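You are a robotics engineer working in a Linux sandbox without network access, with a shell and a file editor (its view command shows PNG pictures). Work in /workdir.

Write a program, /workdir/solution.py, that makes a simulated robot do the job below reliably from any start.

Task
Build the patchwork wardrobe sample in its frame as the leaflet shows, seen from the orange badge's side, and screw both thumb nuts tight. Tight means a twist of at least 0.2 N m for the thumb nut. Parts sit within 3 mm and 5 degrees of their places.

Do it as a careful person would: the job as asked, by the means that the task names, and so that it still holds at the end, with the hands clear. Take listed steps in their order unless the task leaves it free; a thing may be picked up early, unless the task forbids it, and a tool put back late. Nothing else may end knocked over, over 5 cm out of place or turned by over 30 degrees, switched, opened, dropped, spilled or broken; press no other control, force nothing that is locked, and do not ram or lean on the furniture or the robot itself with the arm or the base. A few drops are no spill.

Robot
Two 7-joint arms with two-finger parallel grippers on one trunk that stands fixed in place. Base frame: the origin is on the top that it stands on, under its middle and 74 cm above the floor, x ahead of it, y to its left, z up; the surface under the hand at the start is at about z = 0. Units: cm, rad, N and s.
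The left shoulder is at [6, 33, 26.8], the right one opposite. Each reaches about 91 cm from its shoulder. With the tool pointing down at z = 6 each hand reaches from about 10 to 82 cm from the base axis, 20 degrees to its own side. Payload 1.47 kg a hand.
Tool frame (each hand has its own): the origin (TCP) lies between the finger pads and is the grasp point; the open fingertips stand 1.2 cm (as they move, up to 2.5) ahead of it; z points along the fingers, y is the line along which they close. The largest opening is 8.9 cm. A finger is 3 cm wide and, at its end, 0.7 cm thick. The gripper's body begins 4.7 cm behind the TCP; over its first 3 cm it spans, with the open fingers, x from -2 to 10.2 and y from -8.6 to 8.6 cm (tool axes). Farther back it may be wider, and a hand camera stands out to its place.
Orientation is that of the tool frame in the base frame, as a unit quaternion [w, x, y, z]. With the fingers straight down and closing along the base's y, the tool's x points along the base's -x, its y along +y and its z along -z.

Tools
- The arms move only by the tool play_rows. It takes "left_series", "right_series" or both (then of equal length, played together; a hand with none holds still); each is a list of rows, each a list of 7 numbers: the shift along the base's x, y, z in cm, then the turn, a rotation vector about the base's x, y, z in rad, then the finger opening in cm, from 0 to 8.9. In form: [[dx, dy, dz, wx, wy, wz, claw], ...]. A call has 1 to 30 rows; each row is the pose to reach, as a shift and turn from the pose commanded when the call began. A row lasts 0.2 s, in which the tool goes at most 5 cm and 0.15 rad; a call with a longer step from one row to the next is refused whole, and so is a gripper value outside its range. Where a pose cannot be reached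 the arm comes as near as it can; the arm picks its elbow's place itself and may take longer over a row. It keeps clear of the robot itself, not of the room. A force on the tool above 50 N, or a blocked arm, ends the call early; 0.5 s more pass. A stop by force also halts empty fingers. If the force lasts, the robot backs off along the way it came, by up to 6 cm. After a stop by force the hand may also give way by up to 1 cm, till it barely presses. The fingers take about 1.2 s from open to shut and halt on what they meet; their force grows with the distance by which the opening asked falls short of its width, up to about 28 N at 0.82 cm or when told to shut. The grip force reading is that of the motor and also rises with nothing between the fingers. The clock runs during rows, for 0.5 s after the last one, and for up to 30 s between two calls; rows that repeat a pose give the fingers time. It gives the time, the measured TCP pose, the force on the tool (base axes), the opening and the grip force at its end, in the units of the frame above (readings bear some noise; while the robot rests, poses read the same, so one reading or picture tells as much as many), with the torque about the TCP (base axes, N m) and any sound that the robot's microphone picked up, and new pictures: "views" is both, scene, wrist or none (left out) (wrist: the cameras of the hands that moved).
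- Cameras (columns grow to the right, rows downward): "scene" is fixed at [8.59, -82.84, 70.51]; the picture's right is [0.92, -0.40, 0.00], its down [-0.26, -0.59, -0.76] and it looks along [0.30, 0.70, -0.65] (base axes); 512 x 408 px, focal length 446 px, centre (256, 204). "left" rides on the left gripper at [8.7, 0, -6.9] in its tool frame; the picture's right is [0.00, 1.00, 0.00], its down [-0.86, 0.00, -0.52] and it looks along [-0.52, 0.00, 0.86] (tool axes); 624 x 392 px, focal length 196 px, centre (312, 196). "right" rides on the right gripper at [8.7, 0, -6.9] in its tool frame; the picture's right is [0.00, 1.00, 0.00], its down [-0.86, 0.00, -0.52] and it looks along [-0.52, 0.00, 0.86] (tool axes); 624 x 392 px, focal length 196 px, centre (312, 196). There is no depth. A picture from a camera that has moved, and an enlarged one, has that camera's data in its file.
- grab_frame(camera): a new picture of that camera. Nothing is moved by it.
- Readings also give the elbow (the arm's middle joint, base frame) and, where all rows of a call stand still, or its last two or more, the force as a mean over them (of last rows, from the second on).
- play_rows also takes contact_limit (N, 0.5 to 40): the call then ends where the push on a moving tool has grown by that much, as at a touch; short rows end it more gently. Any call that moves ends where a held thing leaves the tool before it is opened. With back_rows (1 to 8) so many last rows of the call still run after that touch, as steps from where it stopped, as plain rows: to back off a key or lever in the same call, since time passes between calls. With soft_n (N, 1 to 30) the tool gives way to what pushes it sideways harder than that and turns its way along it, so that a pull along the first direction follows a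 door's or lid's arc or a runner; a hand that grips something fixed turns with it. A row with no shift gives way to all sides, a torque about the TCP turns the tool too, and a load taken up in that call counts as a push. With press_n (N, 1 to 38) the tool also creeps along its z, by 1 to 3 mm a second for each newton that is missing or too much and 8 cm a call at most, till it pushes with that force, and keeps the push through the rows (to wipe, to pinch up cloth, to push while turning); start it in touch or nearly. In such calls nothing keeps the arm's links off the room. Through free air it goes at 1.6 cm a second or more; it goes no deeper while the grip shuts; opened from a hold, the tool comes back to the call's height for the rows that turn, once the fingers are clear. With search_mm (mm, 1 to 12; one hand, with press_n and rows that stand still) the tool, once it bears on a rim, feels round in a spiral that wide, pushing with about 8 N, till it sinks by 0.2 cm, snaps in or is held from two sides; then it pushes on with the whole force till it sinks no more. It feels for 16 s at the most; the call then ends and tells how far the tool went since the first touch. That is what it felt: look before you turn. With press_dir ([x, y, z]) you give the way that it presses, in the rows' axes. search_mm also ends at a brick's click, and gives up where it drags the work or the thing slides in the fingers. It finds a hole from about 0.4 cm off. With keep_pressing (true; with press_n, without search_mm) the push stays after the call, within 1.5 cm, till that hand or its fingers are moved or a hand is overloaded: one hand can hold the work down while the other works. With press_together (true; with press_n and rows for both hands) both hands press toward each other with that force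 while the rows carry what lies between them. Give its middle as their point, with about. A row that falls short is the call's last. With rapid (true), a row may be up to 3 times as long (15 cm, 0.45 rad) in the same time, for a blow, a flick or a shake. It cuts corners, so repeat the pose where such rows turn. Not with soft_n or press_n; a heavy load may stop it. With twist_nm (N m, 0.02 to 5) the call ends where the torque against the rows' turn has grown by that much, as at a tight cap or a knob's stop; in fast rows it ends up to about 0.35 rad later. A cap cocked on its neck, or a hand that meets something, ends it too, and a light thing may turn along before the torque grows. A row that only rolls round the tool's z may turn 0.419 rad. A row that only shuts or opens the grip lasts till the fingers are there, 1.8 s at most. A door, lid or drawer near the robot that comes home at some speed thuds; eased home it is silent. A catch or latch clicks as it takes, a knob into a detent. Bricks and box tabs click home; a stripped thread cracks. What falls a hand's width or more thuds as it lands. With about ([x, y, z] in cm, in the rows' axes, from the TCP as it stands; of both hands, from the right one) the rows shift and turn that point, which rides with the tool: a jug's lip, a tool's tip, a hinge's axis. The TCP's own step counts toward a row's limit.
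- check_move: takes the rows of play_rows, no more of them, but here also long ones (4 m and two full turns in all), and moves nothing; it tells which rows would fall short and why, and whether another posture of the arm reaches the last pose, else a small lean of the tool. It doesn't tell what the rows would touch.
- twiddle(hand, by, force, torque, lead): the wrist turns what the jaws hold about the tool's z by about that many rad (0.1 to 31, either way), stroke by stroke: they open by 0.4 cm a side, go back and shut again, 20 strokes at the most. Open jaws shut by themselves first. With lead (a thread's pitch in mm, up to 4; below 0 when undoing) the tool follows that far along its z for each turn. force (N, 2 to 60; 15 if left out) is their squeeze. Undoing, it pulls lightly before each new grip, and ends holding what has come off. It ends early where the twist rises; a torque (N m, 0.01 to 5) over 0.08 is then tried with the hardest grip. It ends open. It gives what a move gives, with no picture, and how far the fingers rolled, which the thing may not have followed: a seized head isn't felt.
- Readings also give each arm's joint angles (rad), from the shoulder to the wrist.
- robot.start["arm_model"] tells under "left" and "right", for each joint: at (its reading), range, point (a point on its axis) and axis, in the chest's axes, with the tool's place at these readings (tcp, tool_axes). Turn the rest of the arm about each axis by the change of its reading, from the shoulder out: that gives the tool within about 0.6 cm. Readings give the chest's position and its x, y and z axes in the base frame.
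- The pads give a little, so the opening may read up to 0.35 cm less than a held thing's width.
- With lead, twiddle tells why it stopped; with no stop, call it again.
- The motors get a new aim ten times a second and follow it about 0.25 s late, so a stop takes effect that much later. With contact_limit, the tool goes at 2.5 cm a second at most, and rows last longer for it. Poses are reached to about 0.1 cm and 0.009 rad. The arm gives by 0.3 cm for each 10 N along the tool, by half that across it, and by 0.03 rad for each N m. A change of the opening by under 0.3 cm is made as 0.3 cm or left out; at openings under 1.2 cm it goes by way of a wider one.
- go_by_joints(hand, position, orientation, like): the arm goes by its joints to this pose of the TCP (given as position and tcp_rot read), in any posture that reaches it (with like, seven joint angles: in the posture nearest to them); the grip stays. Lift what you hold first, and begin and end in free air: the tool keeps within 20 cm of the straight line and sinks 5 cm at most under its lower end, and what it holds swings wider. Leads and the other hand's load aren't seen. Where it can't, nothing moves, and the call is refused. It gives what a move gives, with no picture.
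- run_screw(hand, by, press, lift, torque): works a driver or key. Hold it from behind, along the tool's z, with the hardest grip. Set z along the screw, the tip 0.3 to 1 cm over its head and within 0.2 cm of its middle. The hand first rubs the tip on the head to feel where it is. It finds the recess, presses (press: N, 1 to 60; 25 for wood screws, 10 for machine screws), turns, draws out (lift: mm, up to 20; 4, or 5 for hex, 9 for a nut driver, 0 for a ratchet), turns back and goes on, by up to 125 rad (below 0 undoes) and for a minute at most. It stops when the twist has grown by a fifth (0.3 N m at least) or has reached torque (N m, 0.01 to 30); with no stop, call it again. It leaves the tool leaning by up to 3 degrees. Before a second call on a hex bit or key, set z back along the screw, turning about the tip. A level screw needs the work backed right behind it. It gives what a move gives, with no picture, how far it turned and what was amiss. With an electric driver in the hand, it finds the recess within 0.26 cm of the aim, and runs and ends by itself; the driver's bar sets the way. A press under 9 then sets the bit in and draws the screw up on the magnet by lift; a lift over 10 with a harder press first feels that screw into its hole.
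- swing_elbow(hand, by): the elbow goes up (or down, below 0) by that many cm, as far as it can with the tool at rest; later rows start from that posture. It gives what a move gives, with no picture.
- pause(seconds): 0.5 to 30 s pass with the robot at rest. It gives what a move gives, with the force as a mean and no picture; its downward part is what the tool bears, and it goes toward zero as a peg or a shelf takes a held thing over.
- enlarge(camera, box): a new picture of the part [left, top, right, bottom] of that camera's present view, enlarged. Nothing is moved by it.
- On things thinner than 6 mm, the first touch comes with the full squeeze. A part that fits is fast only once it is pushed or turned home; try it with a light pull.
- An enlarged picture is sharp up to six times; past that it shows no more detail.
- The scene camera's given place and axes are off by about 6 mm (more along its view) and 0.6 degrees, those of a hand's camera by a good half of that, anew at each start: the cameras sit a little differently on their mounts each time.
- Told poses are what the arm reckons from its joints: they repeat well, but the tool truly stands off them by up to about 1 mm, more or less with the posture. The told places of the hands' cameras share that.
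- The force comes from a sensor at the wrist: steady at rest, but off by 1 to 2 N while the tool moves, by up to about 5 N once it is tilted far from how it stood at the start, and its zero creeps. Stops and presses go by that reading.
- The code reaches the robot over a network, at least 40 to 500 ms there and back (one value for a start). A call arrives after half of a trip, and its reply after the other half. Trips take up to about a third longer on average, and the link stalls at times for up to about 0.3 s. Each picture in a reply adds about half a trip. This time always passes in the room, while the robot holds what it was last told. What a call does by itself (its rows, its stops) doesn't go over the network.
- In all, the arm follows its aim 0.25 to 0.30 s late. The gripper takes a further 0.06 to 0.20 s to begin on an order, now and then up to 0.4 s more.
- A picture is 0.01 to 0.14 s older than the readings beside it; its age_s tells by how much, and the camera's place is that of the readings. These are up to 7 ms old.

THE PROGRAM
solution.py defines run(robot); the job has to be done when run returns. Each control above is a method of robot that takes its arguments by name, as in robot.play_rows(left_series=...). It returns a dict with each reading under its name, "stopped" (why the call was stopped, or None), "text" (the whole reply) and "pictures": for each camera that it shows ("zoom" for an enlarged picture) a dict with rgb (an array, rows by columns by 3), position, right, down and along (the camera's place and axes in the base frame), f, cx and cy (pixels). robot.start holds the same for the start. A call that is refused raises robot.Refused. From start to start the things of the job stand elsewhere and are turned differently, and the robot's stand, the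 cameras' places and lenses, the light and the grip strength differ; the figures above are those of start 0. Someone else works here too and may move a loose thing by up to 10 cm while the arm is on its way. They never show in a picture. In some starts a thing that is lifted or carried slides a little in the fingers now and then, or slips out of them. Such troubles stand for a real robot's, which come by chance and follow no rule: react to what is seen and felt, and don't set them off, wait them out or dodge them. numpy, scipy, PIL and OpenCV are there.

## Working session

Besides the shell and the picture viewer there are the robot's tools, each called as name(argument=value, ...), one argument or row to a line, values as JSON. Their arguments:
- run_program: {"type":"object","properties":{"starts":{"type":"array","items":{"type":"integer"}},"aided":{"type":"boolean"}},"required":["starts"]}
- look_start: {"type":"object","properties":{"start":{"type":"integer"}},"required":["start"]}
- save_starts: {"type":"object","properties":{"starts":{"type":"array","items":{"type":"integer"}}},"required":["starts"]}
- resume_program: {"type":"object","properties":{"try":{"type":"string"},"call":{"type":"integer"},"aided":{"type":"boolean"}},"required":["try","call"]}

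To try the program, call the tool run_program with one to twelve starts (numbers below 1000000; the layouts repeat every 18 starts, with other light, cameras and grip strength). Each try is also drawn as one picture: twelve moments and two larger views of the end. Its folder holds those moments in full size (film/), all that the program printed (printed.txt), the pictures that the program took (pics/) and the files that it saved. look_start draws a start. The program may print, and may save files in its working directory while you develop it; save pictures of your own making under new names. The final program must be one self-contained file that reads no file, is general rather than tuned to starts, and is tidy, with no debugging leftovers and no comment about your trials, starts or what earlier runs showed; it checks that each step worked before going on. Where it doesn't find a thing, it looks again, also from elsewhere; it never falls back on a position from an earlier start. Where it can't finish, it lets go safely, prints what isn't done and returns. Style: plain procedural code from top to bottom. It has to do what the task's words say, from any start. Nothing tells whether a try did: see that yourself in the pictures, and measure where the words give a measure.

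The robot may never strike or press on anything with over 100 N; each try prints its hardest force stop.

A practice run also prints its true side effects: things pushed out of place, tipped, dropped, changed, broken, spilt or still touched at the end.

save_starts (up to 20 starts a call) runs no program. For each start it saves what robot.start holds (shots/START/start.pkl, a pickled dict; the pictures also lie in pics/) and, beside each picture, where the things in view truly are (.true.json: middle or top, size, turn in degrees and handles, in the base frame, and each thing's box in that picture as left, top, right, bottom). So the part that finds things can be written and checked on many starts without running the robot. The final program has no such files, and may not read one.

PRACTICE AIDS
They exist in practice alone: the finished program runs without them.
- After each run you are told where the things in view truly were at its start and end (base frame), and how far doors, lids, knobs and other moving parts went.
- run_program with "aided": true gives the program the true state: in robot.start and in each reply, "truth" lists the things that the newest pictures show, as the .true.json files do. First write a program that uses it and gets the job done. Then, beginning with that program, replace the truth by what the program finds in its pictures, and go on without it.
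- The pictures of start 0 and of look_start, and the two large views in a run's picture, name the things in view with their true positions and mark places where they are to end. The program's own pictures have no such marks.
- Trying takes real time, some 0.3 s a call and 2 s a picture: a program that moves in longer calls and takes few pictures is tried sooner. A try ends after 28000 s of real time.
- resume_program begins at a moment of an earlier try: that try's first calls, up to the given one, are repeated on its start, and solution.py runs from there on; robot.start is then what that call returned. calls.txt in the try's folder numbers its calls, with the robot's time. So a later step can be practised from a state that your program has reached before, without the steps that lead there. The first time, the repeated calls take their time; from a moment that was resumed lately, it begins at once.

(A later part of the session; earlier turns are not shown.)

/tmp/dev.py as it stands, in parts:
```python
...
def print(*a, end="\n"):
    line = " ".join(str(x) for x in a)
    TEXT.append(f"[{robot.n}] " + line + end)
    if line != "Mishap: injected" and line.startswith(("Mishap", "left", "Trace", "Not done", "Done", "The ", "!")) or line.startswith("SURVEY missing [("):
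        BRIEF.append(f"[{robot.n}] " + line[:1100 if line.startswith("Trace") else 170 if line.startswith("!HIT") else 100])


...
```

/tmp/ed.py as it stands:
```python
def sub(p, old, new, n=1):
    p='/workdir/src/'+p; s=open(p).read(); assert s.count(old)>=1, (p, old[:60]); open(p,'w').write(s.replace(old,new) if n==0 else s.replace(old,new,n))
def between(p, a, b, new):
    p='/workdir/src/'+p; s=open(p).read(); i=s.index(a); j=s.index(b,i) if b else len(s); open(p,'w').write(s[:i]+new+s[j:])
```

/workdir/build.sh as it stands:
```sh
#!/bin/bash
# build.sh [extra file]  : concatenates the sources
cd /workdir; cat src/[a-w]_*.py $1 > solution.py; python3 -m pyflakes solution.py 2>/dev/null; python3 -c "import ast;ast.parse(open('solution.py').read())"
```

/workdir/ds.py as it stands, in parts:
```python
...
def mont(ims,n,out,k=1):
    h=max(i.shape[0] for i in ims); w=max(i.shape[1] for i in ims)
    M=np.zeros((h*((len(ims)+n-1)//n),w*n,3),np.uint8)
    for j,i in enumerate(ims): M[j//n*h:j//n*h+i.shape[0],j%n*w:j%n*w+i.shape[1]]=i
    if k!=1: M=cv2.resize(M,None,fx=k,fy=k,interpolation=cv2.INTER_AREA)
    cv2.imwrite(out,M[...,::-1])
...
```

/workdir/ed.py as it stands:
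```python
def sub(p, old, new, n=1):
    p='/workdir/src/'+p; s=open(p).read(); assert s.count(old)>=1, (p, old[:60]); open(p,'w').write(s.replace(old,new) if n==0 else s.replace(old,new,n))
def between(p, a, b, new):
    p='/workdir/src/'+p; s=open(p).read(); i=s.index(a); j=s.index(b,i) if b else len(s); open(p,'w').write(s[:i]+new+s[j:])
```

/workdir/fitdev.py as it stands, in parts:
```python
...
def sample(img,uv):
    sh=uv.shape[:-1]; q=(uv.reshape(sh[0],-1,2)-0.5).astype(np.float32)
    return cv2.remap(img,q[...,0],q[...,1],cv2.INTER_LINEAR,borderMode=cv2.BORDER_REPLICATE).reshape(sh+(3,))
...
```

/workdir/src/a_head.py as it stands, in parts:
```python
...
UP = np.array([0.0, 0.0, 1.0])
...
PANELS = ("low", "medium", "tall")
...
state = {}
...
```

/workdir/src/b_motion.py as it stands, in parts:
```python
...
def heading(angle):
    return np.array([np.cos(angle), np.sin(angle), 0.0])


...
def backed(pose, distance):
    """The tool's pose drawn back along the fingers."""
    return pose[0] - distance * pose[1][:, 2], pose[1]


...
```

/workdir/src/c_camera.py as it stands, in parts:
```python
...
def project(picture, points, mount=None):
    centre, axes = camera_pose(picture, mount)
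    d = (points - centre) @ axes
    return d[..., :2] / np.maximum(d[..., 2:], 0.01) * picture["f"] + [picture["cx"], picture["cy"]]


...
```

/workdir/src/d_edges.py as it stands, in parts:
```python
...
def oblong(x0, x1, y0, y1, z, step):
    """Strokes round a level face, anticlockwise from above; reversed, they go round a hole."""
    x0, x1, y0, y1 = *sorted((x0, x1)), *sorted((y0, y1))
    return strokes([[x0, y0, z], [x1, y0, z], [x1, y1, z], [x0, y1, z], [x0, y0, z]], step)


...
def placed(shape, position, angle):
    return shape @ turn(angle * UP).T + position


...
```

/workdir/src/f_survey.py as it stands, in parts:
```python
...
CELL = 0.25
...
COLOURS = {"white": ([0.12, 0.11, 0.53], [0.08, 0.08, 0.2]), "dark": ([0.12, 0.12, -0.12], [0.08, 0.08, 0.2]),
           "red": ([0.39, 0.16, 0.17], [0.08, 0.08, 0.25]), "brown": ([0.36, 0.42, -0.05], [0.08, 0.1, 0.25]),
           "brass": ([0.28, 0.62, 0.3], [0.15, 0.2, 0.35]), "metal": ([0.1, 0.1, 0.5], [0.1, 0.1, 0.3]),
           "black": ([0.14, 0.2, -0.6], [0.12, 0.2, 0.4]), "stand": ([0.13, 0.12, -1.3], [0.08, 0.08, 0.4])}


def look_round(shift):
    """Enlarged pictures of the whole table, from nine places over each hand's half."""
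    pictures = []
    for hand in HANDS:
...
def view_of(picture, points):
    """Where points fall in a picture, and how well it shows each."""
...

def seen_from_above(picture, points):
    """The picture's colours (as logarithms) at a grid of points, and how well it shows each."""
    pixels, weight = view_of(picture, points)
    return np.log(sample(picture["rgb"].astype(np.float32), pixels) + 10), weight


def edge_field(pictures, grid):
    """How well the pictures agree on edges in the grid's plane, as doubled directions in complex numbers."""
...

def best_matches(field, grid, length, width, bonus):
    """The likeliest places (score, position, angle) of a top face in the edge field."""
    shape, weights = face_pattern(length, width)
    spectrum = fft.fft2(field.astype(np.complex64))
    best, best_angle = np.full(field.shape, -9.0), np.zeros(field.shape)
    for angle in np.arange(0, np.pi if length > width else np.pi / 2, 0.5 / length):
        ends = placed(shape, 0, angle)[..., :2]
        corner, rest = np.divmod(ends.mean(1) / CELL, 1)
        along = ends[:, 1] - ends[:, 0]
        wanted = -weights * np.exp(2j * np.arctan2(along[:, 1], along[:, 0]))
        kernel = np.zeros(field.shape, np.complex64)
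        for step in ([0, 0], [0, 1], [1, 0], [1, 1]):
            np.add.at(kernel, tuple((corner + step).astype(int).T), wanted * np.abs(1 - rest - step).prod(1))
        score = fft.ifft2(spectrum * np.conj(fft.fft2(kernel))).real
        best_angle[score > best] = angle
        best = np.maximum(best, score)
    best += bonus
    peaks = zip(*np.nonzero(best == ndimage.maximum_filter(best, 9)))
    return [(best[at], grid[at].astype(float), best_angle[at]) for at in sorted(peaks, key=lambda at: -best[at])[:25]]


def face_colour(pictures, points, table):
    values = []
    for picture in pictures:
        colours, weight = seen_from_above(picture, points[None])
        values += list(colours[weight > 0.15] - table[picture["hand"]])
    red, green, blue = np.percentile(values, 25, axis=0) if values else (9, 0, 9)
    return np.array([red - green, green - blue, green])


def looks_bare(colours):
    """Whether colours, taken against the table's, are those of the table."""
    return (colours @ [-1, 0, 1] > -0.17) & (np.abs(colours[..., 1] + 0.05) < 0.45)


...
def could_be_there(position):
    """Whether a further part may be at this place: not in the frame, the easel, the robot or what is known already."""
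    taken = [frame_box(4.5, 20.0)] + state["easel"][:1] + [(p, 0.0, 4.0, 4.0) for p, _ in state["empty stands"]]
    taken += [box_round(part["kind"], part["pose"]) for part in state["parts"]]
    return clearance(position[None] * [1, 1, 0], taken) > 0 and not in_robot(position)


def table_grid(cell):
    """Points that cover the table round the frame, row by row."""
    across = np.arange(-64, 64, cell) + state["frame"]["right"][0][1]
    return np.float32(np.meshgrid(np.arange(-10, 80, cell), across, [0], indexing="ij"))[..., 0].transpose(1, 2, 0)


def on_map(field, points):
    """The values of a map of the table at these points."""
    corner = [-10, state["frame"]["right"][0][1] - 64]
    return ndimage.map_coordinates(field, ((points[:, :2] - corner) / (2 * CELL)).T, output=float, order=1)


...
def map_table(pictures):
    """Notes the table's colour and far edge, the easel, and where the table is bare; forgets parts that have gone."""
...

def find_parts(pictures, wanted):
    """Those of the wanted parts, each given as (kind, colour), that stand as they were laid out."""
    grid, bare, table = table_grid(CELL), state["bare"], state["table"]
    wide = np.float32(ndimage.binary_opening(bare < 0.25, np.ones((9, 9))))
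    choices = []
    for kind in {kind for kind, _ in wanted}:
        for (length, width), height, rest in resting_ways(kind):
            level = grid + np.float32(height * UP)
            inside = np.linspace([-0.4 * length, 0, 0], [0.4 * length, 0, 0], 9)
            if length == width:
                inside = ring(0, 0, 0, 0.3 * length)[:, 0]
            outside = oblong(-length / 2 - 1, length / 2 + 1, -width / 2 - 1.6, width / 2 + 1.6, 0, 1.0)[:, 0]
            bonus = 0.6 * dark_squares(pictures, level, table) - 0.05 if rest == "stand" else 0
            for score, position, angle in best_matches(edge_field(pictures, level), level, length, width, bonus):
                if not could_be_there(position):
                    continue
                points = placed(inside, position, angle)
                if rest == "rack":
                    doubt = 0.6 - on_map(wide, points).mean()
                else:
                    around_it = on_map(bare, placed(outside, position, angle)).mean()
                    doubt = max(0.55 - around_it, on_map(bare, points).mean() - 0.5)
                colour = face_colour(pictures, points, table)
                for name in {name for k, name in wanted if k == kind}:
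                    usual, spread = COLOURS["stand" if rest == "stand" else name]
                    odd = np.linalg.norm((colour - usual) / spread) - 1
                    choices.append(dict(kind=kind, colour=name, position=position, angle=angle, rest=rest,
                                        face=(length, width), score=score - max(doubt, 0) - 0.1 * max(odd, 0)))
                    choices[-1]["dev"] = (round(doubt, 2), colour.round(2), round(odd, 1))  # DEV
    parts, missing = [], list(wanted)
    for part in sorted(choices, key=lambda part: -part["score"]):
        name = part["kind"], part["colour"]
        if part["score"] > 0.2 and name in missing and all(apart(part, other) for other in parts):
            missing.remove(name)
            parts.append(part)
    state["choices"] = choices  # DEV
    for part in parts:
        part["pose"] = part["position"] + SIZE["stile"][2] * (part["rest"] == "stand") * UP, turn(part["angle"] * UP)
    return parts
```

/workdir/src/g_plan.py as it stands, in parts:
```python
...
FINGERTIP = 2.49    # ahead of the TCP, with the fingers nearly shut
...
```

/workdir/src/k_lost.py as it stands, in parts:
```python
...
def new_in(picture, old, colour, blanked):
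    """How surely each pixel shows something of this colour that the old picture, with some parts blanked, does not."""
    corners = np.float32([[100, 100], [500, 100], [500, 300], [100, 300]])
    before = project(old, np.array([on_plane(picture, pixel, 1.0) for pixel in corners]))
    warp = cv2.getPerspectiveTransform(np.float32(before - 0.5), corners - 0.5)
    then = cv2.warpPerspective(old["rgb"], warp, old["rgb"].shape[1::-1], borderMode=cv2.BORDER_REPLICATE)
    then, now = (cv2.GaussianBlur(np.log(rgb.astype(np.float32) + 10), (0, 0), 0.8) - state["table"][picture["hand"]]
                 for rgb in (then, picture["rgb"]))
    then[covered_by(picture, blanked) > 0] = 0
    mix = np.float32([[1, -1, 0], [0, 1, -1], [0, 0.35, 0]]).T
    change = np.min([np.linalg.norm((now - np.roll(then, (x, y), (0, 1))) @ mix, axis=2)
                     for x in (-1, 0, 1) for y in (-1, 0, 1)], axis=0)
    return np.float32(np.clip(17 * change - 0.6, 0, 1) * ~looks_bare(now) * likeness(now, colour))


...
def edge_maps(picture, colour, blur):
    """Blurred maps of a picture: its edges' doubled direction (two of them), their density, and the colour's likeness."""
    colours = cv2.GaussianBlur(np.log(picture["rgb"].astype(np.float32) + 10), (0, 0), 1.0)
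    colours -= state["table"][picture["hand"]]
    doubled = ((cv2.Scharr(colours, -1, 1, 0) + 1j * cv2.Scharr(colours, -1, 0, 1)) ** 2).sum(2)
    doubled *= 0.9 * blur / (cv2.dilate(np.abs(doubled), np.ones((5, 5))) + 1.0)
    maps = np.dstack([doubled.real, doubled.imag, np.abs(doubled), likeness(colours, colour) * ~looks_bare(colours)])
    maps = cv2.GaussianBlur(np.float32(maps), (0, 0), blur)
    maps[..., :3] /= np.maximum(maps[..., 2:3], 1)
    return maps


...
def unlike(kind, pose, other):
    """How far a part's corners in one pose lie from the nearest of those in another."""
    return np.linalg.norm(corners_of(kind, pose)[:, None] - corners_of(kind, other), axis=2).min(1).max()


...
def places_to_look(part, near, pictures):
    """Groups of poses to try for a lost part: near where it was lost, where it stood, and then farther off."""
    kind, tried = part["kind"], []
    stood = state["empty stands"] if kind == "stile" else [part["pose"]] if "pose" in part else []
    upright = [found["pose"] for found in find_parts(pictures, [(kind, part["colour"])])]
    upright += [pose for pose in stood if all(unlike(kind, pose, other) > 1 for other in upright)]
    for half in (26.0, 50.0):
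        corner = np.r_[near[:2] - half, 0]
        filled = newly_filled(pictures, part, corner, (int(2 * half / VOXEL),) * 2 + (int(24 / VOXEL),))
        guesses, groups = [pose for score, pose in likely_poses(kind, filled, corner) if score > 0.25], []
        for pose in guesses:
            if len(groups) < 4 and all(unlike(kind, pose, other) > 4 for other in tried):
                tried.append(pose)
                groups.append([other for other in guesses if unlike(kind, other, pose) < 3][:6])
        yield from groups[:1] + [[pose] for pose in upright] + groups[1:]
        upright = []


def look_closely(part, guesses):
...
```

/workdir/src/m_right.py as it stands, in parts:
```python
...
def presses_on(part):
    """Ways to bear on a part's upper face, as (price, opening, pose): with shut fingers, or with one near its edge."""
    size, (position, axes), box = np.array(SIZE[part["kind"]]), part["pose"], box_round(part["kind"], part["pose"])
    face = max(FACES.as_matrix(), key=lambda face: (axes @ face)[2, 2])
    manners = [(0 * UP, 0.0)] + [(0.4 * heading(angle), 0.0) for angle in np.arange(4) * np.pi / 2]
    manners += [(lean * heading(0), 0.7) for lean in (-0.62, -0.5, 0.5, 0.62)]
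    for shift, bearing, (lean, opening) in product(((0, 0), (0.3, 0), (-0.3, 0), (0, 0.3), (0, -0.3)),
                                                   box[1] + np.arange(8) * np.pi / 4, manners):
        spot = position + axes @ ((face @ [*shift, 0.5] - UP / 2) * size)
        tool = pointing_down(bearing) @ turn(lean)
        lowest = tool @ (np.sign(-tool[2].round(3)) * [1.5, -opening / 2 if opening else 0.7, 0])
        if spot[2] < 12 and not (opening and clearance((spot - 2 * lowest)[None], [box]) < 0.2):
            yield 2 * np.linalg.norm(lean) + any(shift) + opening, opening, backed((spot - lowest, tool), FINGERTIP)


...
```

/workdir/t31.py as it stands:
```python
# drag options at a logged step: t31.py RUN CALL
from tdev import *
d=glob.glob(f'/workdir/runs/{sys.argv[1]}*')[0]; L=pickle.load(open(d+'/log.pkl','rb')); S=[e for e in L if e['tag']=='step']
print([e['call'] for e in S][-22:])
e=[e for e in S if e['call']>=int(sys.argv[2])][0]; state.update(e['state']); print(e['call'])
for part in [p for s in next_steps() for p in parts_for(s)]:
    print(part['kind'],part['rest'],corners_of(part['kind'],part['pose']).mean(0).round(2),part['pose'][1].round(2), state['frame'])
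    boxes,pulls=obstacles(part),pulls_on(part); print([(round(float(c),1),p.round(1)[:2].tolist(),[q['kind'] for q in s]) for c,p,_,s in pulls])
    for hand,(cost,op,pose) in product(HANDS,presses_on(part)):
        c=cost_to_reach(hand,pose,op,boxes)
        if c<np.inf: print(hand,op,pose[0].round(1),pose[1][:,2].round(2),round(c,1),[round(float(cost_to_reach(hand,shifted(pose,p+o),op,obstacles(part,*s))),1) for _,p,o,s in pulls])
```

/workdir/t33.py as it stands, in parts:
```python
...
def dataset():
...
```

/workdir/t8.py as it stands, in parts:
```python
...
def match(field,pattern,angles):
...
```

```bash
cd /workdir; cp -r src /tmp/src_before_colour; python3 - <<'E'
from ed import *
sub('f_survey.py','''           "black": ([0.14, 0.2, -0.6], [0.12, 0.2, 0.4]), "stand": ([0.13, 0.12, -1.3], [0.08, 0.08, 0.4])}
''','''           "black": ([0.14, 0.2, -0.6], [0.12, 0.2, 0.4]), "stand": ([0.13, 0.12, -1.3], [0.08, 0.08, 0.4])}
# The same for the panels' sides, which get less light and do not shine.
SIDE_COLOURS = {"white": [0.16, 0.17, -0.3], "dark": [0.13, 0.1, -0.87], "red": [0.49, 0.26, -0.75],
                "brown": [0.48, 0.5, -1.0]}
SIDE_SPREAD = [0.1, 0.1, 0.25]
''')
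sub('f_survey.py','''def seen_from_above(picture, points):
    """The picture's colours (as logarithms) at a grid of points, and how well it shows each."""
    pixels, weight = view_of(picture, points)
    return np.log(sample(picture["rgb"].astype(np.float32), pixels) + 10), weight
''','''def logarithms(rgb):
    """Colours as logarithms; what is burnt out to white is taken to be brighter than it shows."""
    rgb = rgb.astype(np.float32)
    return np.log(rgb + 10) + 0.3 * np.clip((rgb.min(-1, keepdims=True) - 235) / 20, 0, 1)


def seen_from_above(picture, points):
    """The picture's colours at a grid of points, and how well it shows each."""
    pixels, weight = view_of(picture, points)
    return logarithms(sample(picture["rgb"].astype(np.float32), pixels)), weight
''')
between('f_survey.py','def face_colour(','def looks_bare(','''def face_colour(pictures, faces, percentile):
    """The colour, against the table's, of faces that are each given as (points, outward direction)."""
    values = []
    for picture, (points, outward) in product(pictures, faces):
        ray = picture["position"] - points.mean(0)
        if ray @ outward > 0.25 * np.linalg.norm(ray):
            colours, weight = seen_from_above(picture, points[None])
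            values += list(colours[weight > 0.15] - state["table"][picture["hand"]])
    red, green, blue = np.percentile(values, percentile, axis=0) if values else (9, 0, 9)
    return np.array([red - green, green - blue, green])


def off_colours(pictures, kind, points, angle):
    """How ill each colour suits a part whose top has these points; a panel's sides count too, as its top may shine."""
    top = face_colour(pictures, [(points, UP)], 25)
    odd = {name: np.linalg.norm((top - usual) / spread) for name, (usual, spread) in COLOURS.items()}
    if kind not in PANELS:
        return {name: max(value - 1, 0) for name, value in odd.items()}
    outwards = heading(angle + np.pi / 2), heading(angle - np.pi / 2)
    side = face_colour(pictures, [(points + 0.5 * outward - UP, outward) for outward in outwards], 50)
    odd = {name: (min(odd[name], 4) + min(np.linalg.norm((side - usual) / SIDE_SPREAD), 5)) / 2
           for name, usual in SIDE_COLOURS.items()}
    return {name: max(value - 1, 0) + 3 * (value - min(odd.values())) for name, value in odd.items()}


''')
sub('f_survey.py','''                colour = face_colour(pictures, points, table)
                for name in {name for k, name in wanted if k == kind}:
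                    usual, spread = COLOURS["stand" if rest == "stand" else name]
                    odd = np.linalg.norm((colour - usual) / spread) - 1
                    choices.append(dict(kind=kind, colour=name, position=position, angle=angle, rest=rest,
                                        face=(length, width), score=score - max(doubt, 0) - 0.1 * max(odd, 0)))
                    choices[-1]["dev"] = (round(doubt, 2), colour.round(2), round(odd, 1))  # DEV
''','''                odd = off_colours(pictures, kind, points, angle)
                for name in {name for k, name in wanted if k == kind}:
                    left = score - max(doubt, 0) - 0.1 * odd["stand" if rest == "stand" else name]
                    choices.append(dict(kind=kind, colour=name, position=position, angle=angle, rest=rest,
                                        face=(length, width), score=left))
                    choices[-1]["dev"] = (round(float(doubt), 2), round(float(odd[name]), 1))  # DEV
''')
sub('k_lost.py','np.log(rgb.astype(np.float32) + 10)','logarithms(rgb)')
sub('k_lost.py','np.log(picture["rgb"].astype(np.float32) + 10)','logarithms(picture["rgb"])')
E
cat > t35.py <<'E'
# find_parts on the survey dataset with extra gains
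from t33 import *
from multiprocessing import Pool
D=dataset()
def job(a):
    i,gain=a; s,st,P,ref,wanted=D[i]; state.update(st); state['parts']=[]
    P=[dict(p,rgb=np.uint8(np.clip(p['rgb']*gain,0,255))) for p in P]
    map_table(P); parts=find_parts(P,wanted); out=[]
    ok=lambda p:any((k,c)==(p['kind'],p['colour']) and np.linalg.norm(q[0][:2]-p['pose'][0][:2])<1.2 for k,c,q in ref)
    rest=lambda p:any((k,c)==(p['kind'],p['colour']) and np.linalg.norm(q[0][:2]-p['pose'][0][:2])<1.2 and abs(q[0][2]-p['pose'][0][2])<.2 for k,c,q in ref)
    bad=[(p['kind'],p['colour'],p['pose'][0].round().tolist(),round(float(p['score']),2),p['dev']) for p in parts if not ok(p)]
    false=[c for c in state['choices'] if 'pose' not in c and c['kind'] in PANELS and not any((k,n)==(c['kind'],c['colour']) and np.linalg.norm(q[0][:2]-c['position'][:2])<4 for k,n,q in ref)]
    f=max(false,key=lambda c:c['score']); w=min((p for p in parts if p['kind'] in PANELS),key=lambda p:p['score'])
    return f"{s} {gain} G {state['table']['right'][1]:.2f} {state['table']['left'][1]:.2f} n={len(parts)} weakest {w['score']:.2f} {w['kind']} {w['colour']} {w['dev']} best false {f['score']:.2f} {f['kind']} {f['colour']} rest wrong {sum(not rest(p) for p in parts)} {bad or ''} {list((Counter(wanted)-Counter((p['kind'],p['colour']) for p in parts)).elements()) or ''}"
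jobs=[(i,g) for i,d in enumerate(D) for g in eval(sys.argv[1])]
cv2.setNumThreads(1)
with Pool(os.cpu_count()) as pool:
    for r in pool.imap(job,jobs): print(r)
E
nproc; time OMP_NUM_THREADS=1 python3 t35.py "(1.0,1.25)"
```

```text
2
176 1.0 G 4.97 4.95 n=20 weakest 0.37 tall dark (-0.4, 0.0) best false 0.21 low dark rest wrong 0  
176 1.25 G 5.18 5.15 n=20 weakest 0.36 tall dark (-0.4, 0.0) best false 0.22 low white rest wrong 0  
181 1.0 G 5.27 5.00 n=20 weakest 0.39 medium brown (-0.4, 0.0) best false 0.20 tall white rest wrong 0  
181 1.25 G 5.46 5.20 n=20 weakest 0.28 medium brown (-0.07, 0.8) best false 0.19 tall white rest wrong 1  
183 1.0 G 4.92 5.03 n=20 weakest 0.40 low dark (-0.39, 0.0) best false 0.18 low dark rest wrong 0  
183 1.25 G 5.12 5.23 n=20 weakest 0.35 tall white (0.16, 0.0) best false 0.20 medium brown rest wrong 0  
189 1.0 G 5.00 4.96 n=20 weakest 0.40 low dark (-0.19, 0.0) best false 0.21 low dark rest wrong 0  
189 1.25 G 5.22 5.17 n=20 weakest 0.40 medium white (-0.4, 0.9) best false 0.21 low dark rest wrong 0  
308 1.0 G 4.98 4.91 n=20 weakest 0.37 medium brown (-0.4, 0.0) best false 0.22 low dark rest wrong 0  
308 1.25 G 5.18 5.12 n=20 weakest 0.37 medium brown (-0.4, 0.0) best false 0.29 medium red rest wrong 0  
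315 1.0 G 4.90 4.68 n=19 weakest 0.41 medium brown (-0.31, 0.0) best false 0.21 low brown rest wrong 0  [('low', 'dark')]
315 1.25 G 5.11 4.88 n=19 weakest 0.40 medium white (-0.4, 0.8) best false 0.22 low brown rest wrong 0  [('low', 'dark')]
322 1.0 G 4.90 4.94 n=20 weakest 0.33 medium brown (-0.4, 0.0) best false 0.19 medium red rest wrong 0  
322 1.25 G 5.11 5.14 n=20 weakest 0.32 medium brown (-0.4, 0.0) best false 0.18 low white rest wrong 0  
331 1.0 G 4.88 4.93 n=20 weakest 0.40 medium brown (-0.4, 0.0) best false 0.25 low dark rest wrong 0  
331 1.25 G 5.09 5.13 n=20 weakest 0.37 low brown (-0.3, 0.7) best false 0.25 medium white rest wrong 0  
344 1.0 G 5.02 4.93 n=20 weakest 0.37 tall dark (-0.4, 0.0) best false 0.23 low dark rest wrong 0  
344 1.25 G 5.23 5.14 n=20 weakest 0.37 tall dark (-0.4, 0.0) best false 0.23 low dark rest wrong 0  
347 1.0 G 4.66 4.59 n=20 weakest 0.38 tall dark (-0.37, 0.0) best false 0.24 low brown rest wrong 0  
347 1.25 G 4.87 4.79 n=20 weakest 0.38 tall dark (-0.37, 0.0) best false 0.21 low brown rest wrong 0  
354 1.0 G 4.80 4.86 n=20 weakest 0.39 medium brown (-0.4, 0.0) best false 0.31 low brown rest wrong 0  
354 1.25 G 5.02 5.07 n=20 weakest 0.39 medium brown (-0.4, 0.0) best false 0.31 low brown rest wrong 0  
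356 1.0 G 4.83 4.58 n=20 weakest 0.34 tall dark (-0.4, 0.0) best false 0.22 medium red rest wrong 0  
356 1.25 G 5.03 4.78 n=20 weakest 0.34 tall dark (-0.4, 0.0) best false 0.21 medium red rest wrong 0  
real	1m47.746s
user	3m27.788s
sys	0m3.429s
```

```bash
cd /workdir; grep SURVEY runs/046_start315/dev.txt | cut -c1-100; cat > /tmp/t.py <<'E'
from t33 import *
s,st,P,ref,wanted=[d for d in dataset() if d[0]==315][0]; state.update(st); state['parts']=[]
map_table(P); parts=find_parts(P,wanted)
q=[q for k,c,q in ref if (k,c)==('low','dark')][0]; print(q[0])
for c in sorted(state['choices'],key=lambda c:-c['score']):
    if np.linalg.norm(c['position'][:2]-q[0][:2])<3 and c['score']>-.1: print(c['kind'],c['colour'],c['rest'],c['position'].round(1),round(float(c['score']),2),c['dev'])
pt=q[0][None]; ims=[]
for p in sorted(P,key=lambda p:-view_of(p,pt)[1][0])[:6]:
    c=project(p,pt)[0].astype(int); im=cv2.copyMakeBorder(p['rgb'],100,100,130,130,0)[c[1]:c[1]+200,c[0]:c[0]+260]; ims.append(cv2.resize(im,None,fx=1.2,fy=1.2))
mont(ims,3,'/tmp/a.png',1)
E
PYTHONPATH=. python3 /tmp/t.py
```

```text
[96] SURVEY missing [] [('nut', 0.37), ('nut', 0.34), ('low', 0.21)]Traceback (most recent call last):
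  File "/tmp/t.py", line 1, in <module>
    from t33 import *
  File "/workdir/t33.py", line 2, in <module>
    from ov import *
  File "/workdir/ov.py", line 1, in <module>
    from tdev import *
  File "/workdir/tdev.py", line 3, in <module>
    from ds import *
  File "/workdir/ds.py", line 1, in <module>
    import pickle,glob,json,numpy as np,cv2
ModuleNotFoundError: No module named 'cv2'
```

View /tmp/a.png

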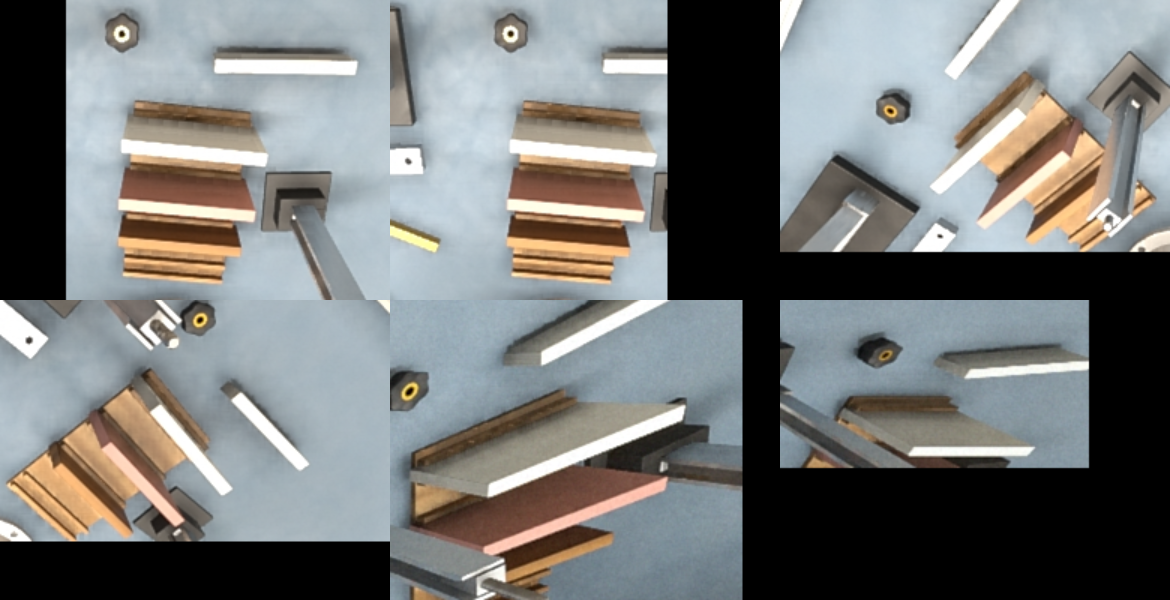

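```bash
cd /workdir; cp /tmp/t.py t36.py; python3 t36.py
```

```text
[ 9.25       25.36702347  2.79999995]
strip brass table [ 9.5 24.9  1.2] -0.07 (0.01, 3.3)
```

View /tmp/a.png

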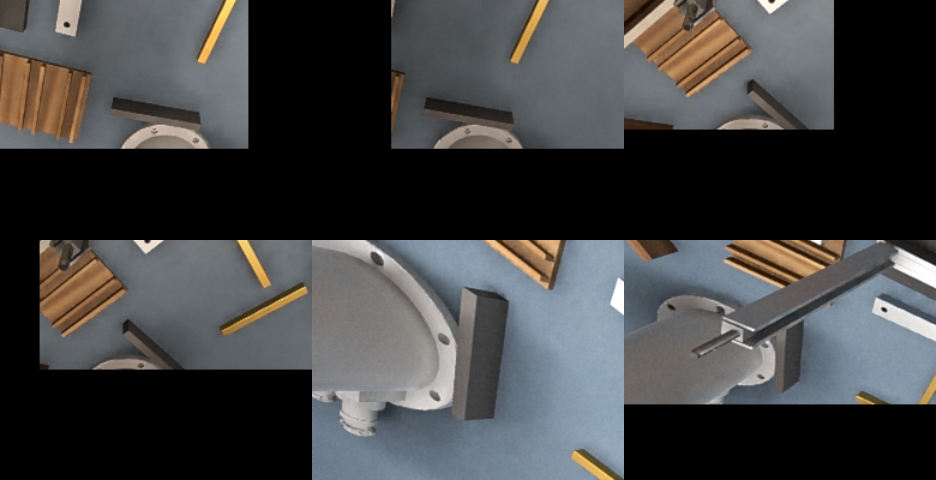

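```bash
cd /workdir; cat > t36.py <<'E'
from t33 import *
import re
src=open('/workdir/src/f_survey.py').read(); exec(src[src.index('def best_matches'):src.index('def face_colour')].replace('[:25]','[:300]'))
for S in (315,189):
    s,st,P,ref,wanted=[d for d in dataset() if d[0]==S][0]; state.update(st); state['parts']=[]
    map_table(P); q=[q for k,c,q in ref if (k,c)==('low','dark')][0]
    level=table_grid(CELL)+np.float32(2.8*UP); F=edge_field(P,level)
    M=best_matches(F,level,11,1,0); print([round(float(m[0]),2) for m in M[:50:4]])
    for i,(sc,pos,a) in enumerate(M):
        if np.linalg.norm(pos-q[0])<3:
            pts=placed(np.linspace([-4.4,0,0],[4.4,0,0],9),pos,a); outside=oblong(-6.5,6.5,-2.1,2.1,0,1.0)[:,0]
            print(i,round(sc,2),pos,round(a,2),could_be_there(pos),on_map(state['bare'],placed(outside,pos,a)).mean(),on_map(state['bare'],pts).mean(),off_colours(P,'low',pts,a))
    print(sorted([round(float(view_of(p,q[0][None])[1][0]),2) for p in P])[::-1][:10])
E
python3 t36.py; grep -h "SURVEY missing" runs/0[23]*_start{45,63,81,99,135}/dev.txt | cut -c1-100 | head
```

```text
[0.54, 0.32, 0.27, 0.25, 0.24, 0.22, 0.21, 0.21, 0.2, 0.19, 0.19, 0.18, 0.18]
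7 0.27 [ 9.5        24.18009567  2.79999995] 0.05 True 0.6787476577770066 0.9863856912681549 {'white': np.float64(2.40014715576637), 'dark': np.float64(2.2316065271852077), 'red': np.float64(7.305180418444377), 'brown': np.float64(7.305180418444377)}
9 0.27 [11.25       24.43009567  2.79999995] 0.09 True 0.5770497117520423 0.9652853441754586 {'white': np.float64(2.3922173868573156), 'dark': np.float64(2.0830983248005763), 'red': np.float64(7.750705025598271), 'brown': np.float64(7.750705025598271)}
233 0.13 [ 8.75       26.93009567  2.79999995] 0.59 True 0.5874781675653288 0.34032638696494555 {'white': np.float64(3.7642555533017563), 'dark': np.float64(0.3469562189126125), 'red': np.float64(11.40587996765955), 'brown': np.float64(12.959131343262163)}
[0.66, 0.66, 0.58, 0.58, 0.34, 0.19, 0.0, 0.0, 0.0, 0.0]
[0.56, 0.37, 0.3, 0.25, 0.22, 0.21, 0.19, 0.19, 0.18, 0.18, 0.18, 0.17, 0.17]
2 0.4 [ 9.5        25.25746727  2.79999995] 0.05 True 0.7368003257587723 0.03109634360326595 {'white': np.float64(8.679043126296397), 'dark': np.float64(0.0), 'red': np.float64(11.739700978172742), 'brown': np.float64(14.585205292264668)}
96 0.16 [ 8.         26.50746727  2.79999995] 0.27 True 0.5891461147924535 0.19854994737042267 {'white': np.float64(3.449008818271191), 'dark': np.float64(0.5665008177921391), 'red': np.float64(11.185244954287171), 'brown': np.float64(12.300497546623582)}
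[0.67, 0.67, 0.58, 0.58, 0.35, 0.19, 0.0, 0.0, 0.0, 0.0]
SURVEY missing [('stile', 'metal')] [('nut', 0.33), ('nut', 0.3), ('stile', 0.22)]
[94] SURVEY missing [] [('low', 0.37), ('nut', 0.34), ('stile', 0.34)]
[875] SURVEY missing [('tall', 'red')] [('rail', 0.48), ('nut', 0.33), ('nut', 0.33)]
[935] SURVEY missing [('tall', 'red')] [('rail', 0.5), ('nut', 0.35), ('nut', 0.35)]
[94] SURVEY missing [] [('stile', 0.35), ('nut', 0.34), ('nut', 0.34)]
[98] SURVEY missing [] [('low', 0.38), ('nut', 0.37), ('stile', 0.33)]
[94] SURVEY missing [] [('nut', 0.37), ('low', 0.34), ('stile', 0.3)]
[96] SURVEY missing [] [('nut', 0.35), ('stile', 0.34), ('nut', 0.32)]
```

```bash
cd /workdir; python3 - <<'E'
from ed import *
sub('f_survey.py','''def find_parts(pictures, wanted):''','''def find_parts(pictures, wanted, least=0.2):''')
sub('f_survey.py','''    choices = []
    for kind in {''','''    plainly_bare = np.maximum(on_map(bare, grid.reshape(-1, 3)) - 0.5, 0).reshape(grid.shape[:2])
    choices = []
    for kind in {''')
sub('f_survey.py','''- 0.05 if rest == "stand" else 0
''','''- 0.05 if rest == "stand" else -0.5 * plainly_bare
''')
sub('f_survey.py','''if part["score"] > 0.2 and''','''if part["score"] > least and''')
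sub('k_lost.py','''    upright = [found["pose"] for found in find_parts(pictures, [(kind, part["colour"])])]
    upright += [pose for pose in stood if all(unlike(kind, pose, other) > 1 for other in upright)]
''','''    matches = find_parts(pictures, [(kind, part["colour"])] * 3, 0.08)
    upright = [match["pose"] for match in matches[:1] if match["score"] > 0.2]
    faint = [[match["pose"]] for match in matches[len(upright):]]
    upright += [pose for pose in stood if all(unlike(kind, pose, other) > 1 for other in upright)]
''')
sub('k_lost.py','''        upright = []
''','''        upright = []
    yield from faint
''')
E
OMP_NUM_THREADS=1 python3 t35.py "(1.0,)"; OMP_NUM_THREADS=1 python3 t35.py "(0.7,)"
```

```text
176 1.0 G 4.97 4.95 n=20 weakest 0.37 tall dark (-0.4, 0.0) best false 0.21 low dark rest wrong 0  
181 1.0 G 5.27 5.00 n=20 weakest 0.39 medium brown (-0.4, 0.0) best false 0.20 tall white rest wrong 0  
183 1.0 G 4.92 5.03 n=20 weakest 0.40 low dark (-0.39, 0.0) best false 0.18 low dark rest wrong 0  
189 1.0 G 5.00 4.96 n=20 weakest 0.40 low dark (-0.19, 0.0) best false 0.21 low dark rest wrong 0  
308 1.0 G 4.98 4.91 n=20 weakest 0.37 medium brown (-0.4, 0.0) best false 0.22 low dark rest wrong 0  
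315 1.0 G 4.90 4.68 n=20 weakest 0.27 low dark (-0.16, 0.0) best false 0.21 low brown rest wrong 0  
322 1.0 G 4.90 4.94 n=20 weakest 0.33 medium brown (-0.4, 0.0) best false 0.19 medium red rest wrong 0  
331 1.0 G 4.88 4.93 n=20 weakest 0.40 medium brown (-0.4, 0.0) best false 0.25 low dark rest wrong 0  
344 1.0 G 5.02 4.93 n=20 weakest 0.37 tall dark (-0.4, 0.0) best false 0.23 low dark rest wrong 0  
347 1.0 G 4.66 4.59 n=20 weakest 0.38 tall dark (-0.37, 0.0) best false 0.24 low brown rest wrong 0  
354 1.0 G 4.80 4.86 n=20 weakest 0.39 medium brown (-0.4, 0.0) best false 0.31 low brown rest wrong 0  
356 1.0 G 4.83 4.58 n=20 weakest 0.34 tall dark (-0.4, 0.0) best false 0.22 medium red rest wrong 0  
176 0.7 G 4.64 4.62 n=20 weakest 0.37 tall dark (-0.4, 0.0) best false 0.22 low dark rest wrong 0  
181 0.7 G 4.93 4.66 n=20 weakest 0.36 tall white (-0.2, 0.2) best false 0.25 tall white rest wrong 1  
183 0.7 G 4.58 4.69 n=20 weakest 0.39 low dark (-0.39, 0.0) best false 0.18 low dark rest wrong 0  
189 0.7 G 4.66 4.63 n=20 weakest 0.40 low dark (-0.19, 0.0) best false 0.22 medium white rest wrong 0  
308 0.7 G 4.65 4.58 n=20 weakest 0.37 medium brown (-0.4, 0.0) best false 0.23 low dark rest wrong 0  
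315 0.7 G 4.57 4.36 n=20 weakest 0.27 low dark (-0.16, 0.0) best false 0.21 medium white rest wrong 0  
322 0.7 G 4.57 4.61 n=20 weakest 0.33 medium brown (-0.4, 0.0) best false 0.19 medium red rest wrong 0  
331 0.7 G 4.55 4.60 n=20 weakest 0.40 medium brown (-0.4, 0.0) best false 0.25 medium white rest wrong 0  
344 0.7 G 4.69 4.61 n=20 weakest 0.37 tall dark (-0.4, 0.0) best false 0.23 low dark rest wrong 0  
347 0.7 G 4.34 4.27 n=20 weakest 0.37 tall dark (-0.37, 0.0) best false 0.25 low brown rest wrong 0  
354 0.7 G 4.47 4.54 n=20 weakest 0.39 medium brown (-0.4, 0.0) best false 0.31 low brown rest wrong 0  
356 0.7 G 4.50 4.26 n=20 weakest 0.34 tall dark (-0.4, 0.0) best false 0.21 medium red rest wrong 0  
```

```bash
cd /workdir; python3 - <<'E'
from ed import *
sub('m_right.py','''    for shift, bearing, (lean, opening) in product(((0, 0), (0.3, 0), (-0.3, 0), (0, 0.3), (0, -0.3)),
                                                   box[1] + np.arange(8) * np.pi / 4, manners):
''','''    shifts = [(0, 0)] + [shift for share in (0.3, -0.3, 0.43, -0.43) for shift in ((share, 0), (0, share))]
    for shift, bearing, (lean, opening) in product(shifts, box[1] + np.arange(8) * np.pi / 4, manners):
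''')
sub('m_right.py','''yield 2 * np.linalg.norm(lean) + any(shift) + opening, opening, backed((spot - lowest, tool), FINGERTIP)''',
'''price = 2 * np.linalg.norm(lean) + 12 * np.sum(np.square(shift)) + opening
            yield price, opening, backed((spot - lowest, tool), FINGERTIP)''')
E
./build.sh src/x_dev.py; time python3 t31.py 040_start183 2100 | cut -c1-200 | sed -n '6,14p'
```

```text
[(-3.1, [7.4, -3.1], []), (-3.0, [5.7, -5.7], []), (-2.9, [8.0, 0.0], []), (-2.7, [7.4, 3.1], []), (-2.5, [3.1, -7.4], [])]
right 0.7 [ 7.3 -1.8  3. ] [-0.56 -0.15 -0.81] 5.3 [0.3, 0.4, 0.3, 0.3, 0.4]
right 0.0 [7.7 1.7 3.8] [-0.1   0.38 -0.92] 2.4 [0.8, inf, 0.6, 0.5, inf]
right 0.0 [7.2 2.  4.1] [-0.38 -0.1  -0.92] 3.7 [0.3, 0.4, 0.3, 0.3, 0.4]
left 0.7 [ 7.3 -1.8  3. ] [-0.56 -0.15 -0.81] 5.4 [0.3, 0.3, 0.3, 0.4, 0.3]
left 0.0 [7.2 2.  4.1] [-0.38 -0.1  -0.92] 3.8 [0.4, 0.3, 0.4, 0.5, 0.3]
real	0m4.148s
user	0m4.240s
sys	0m0.056s
```

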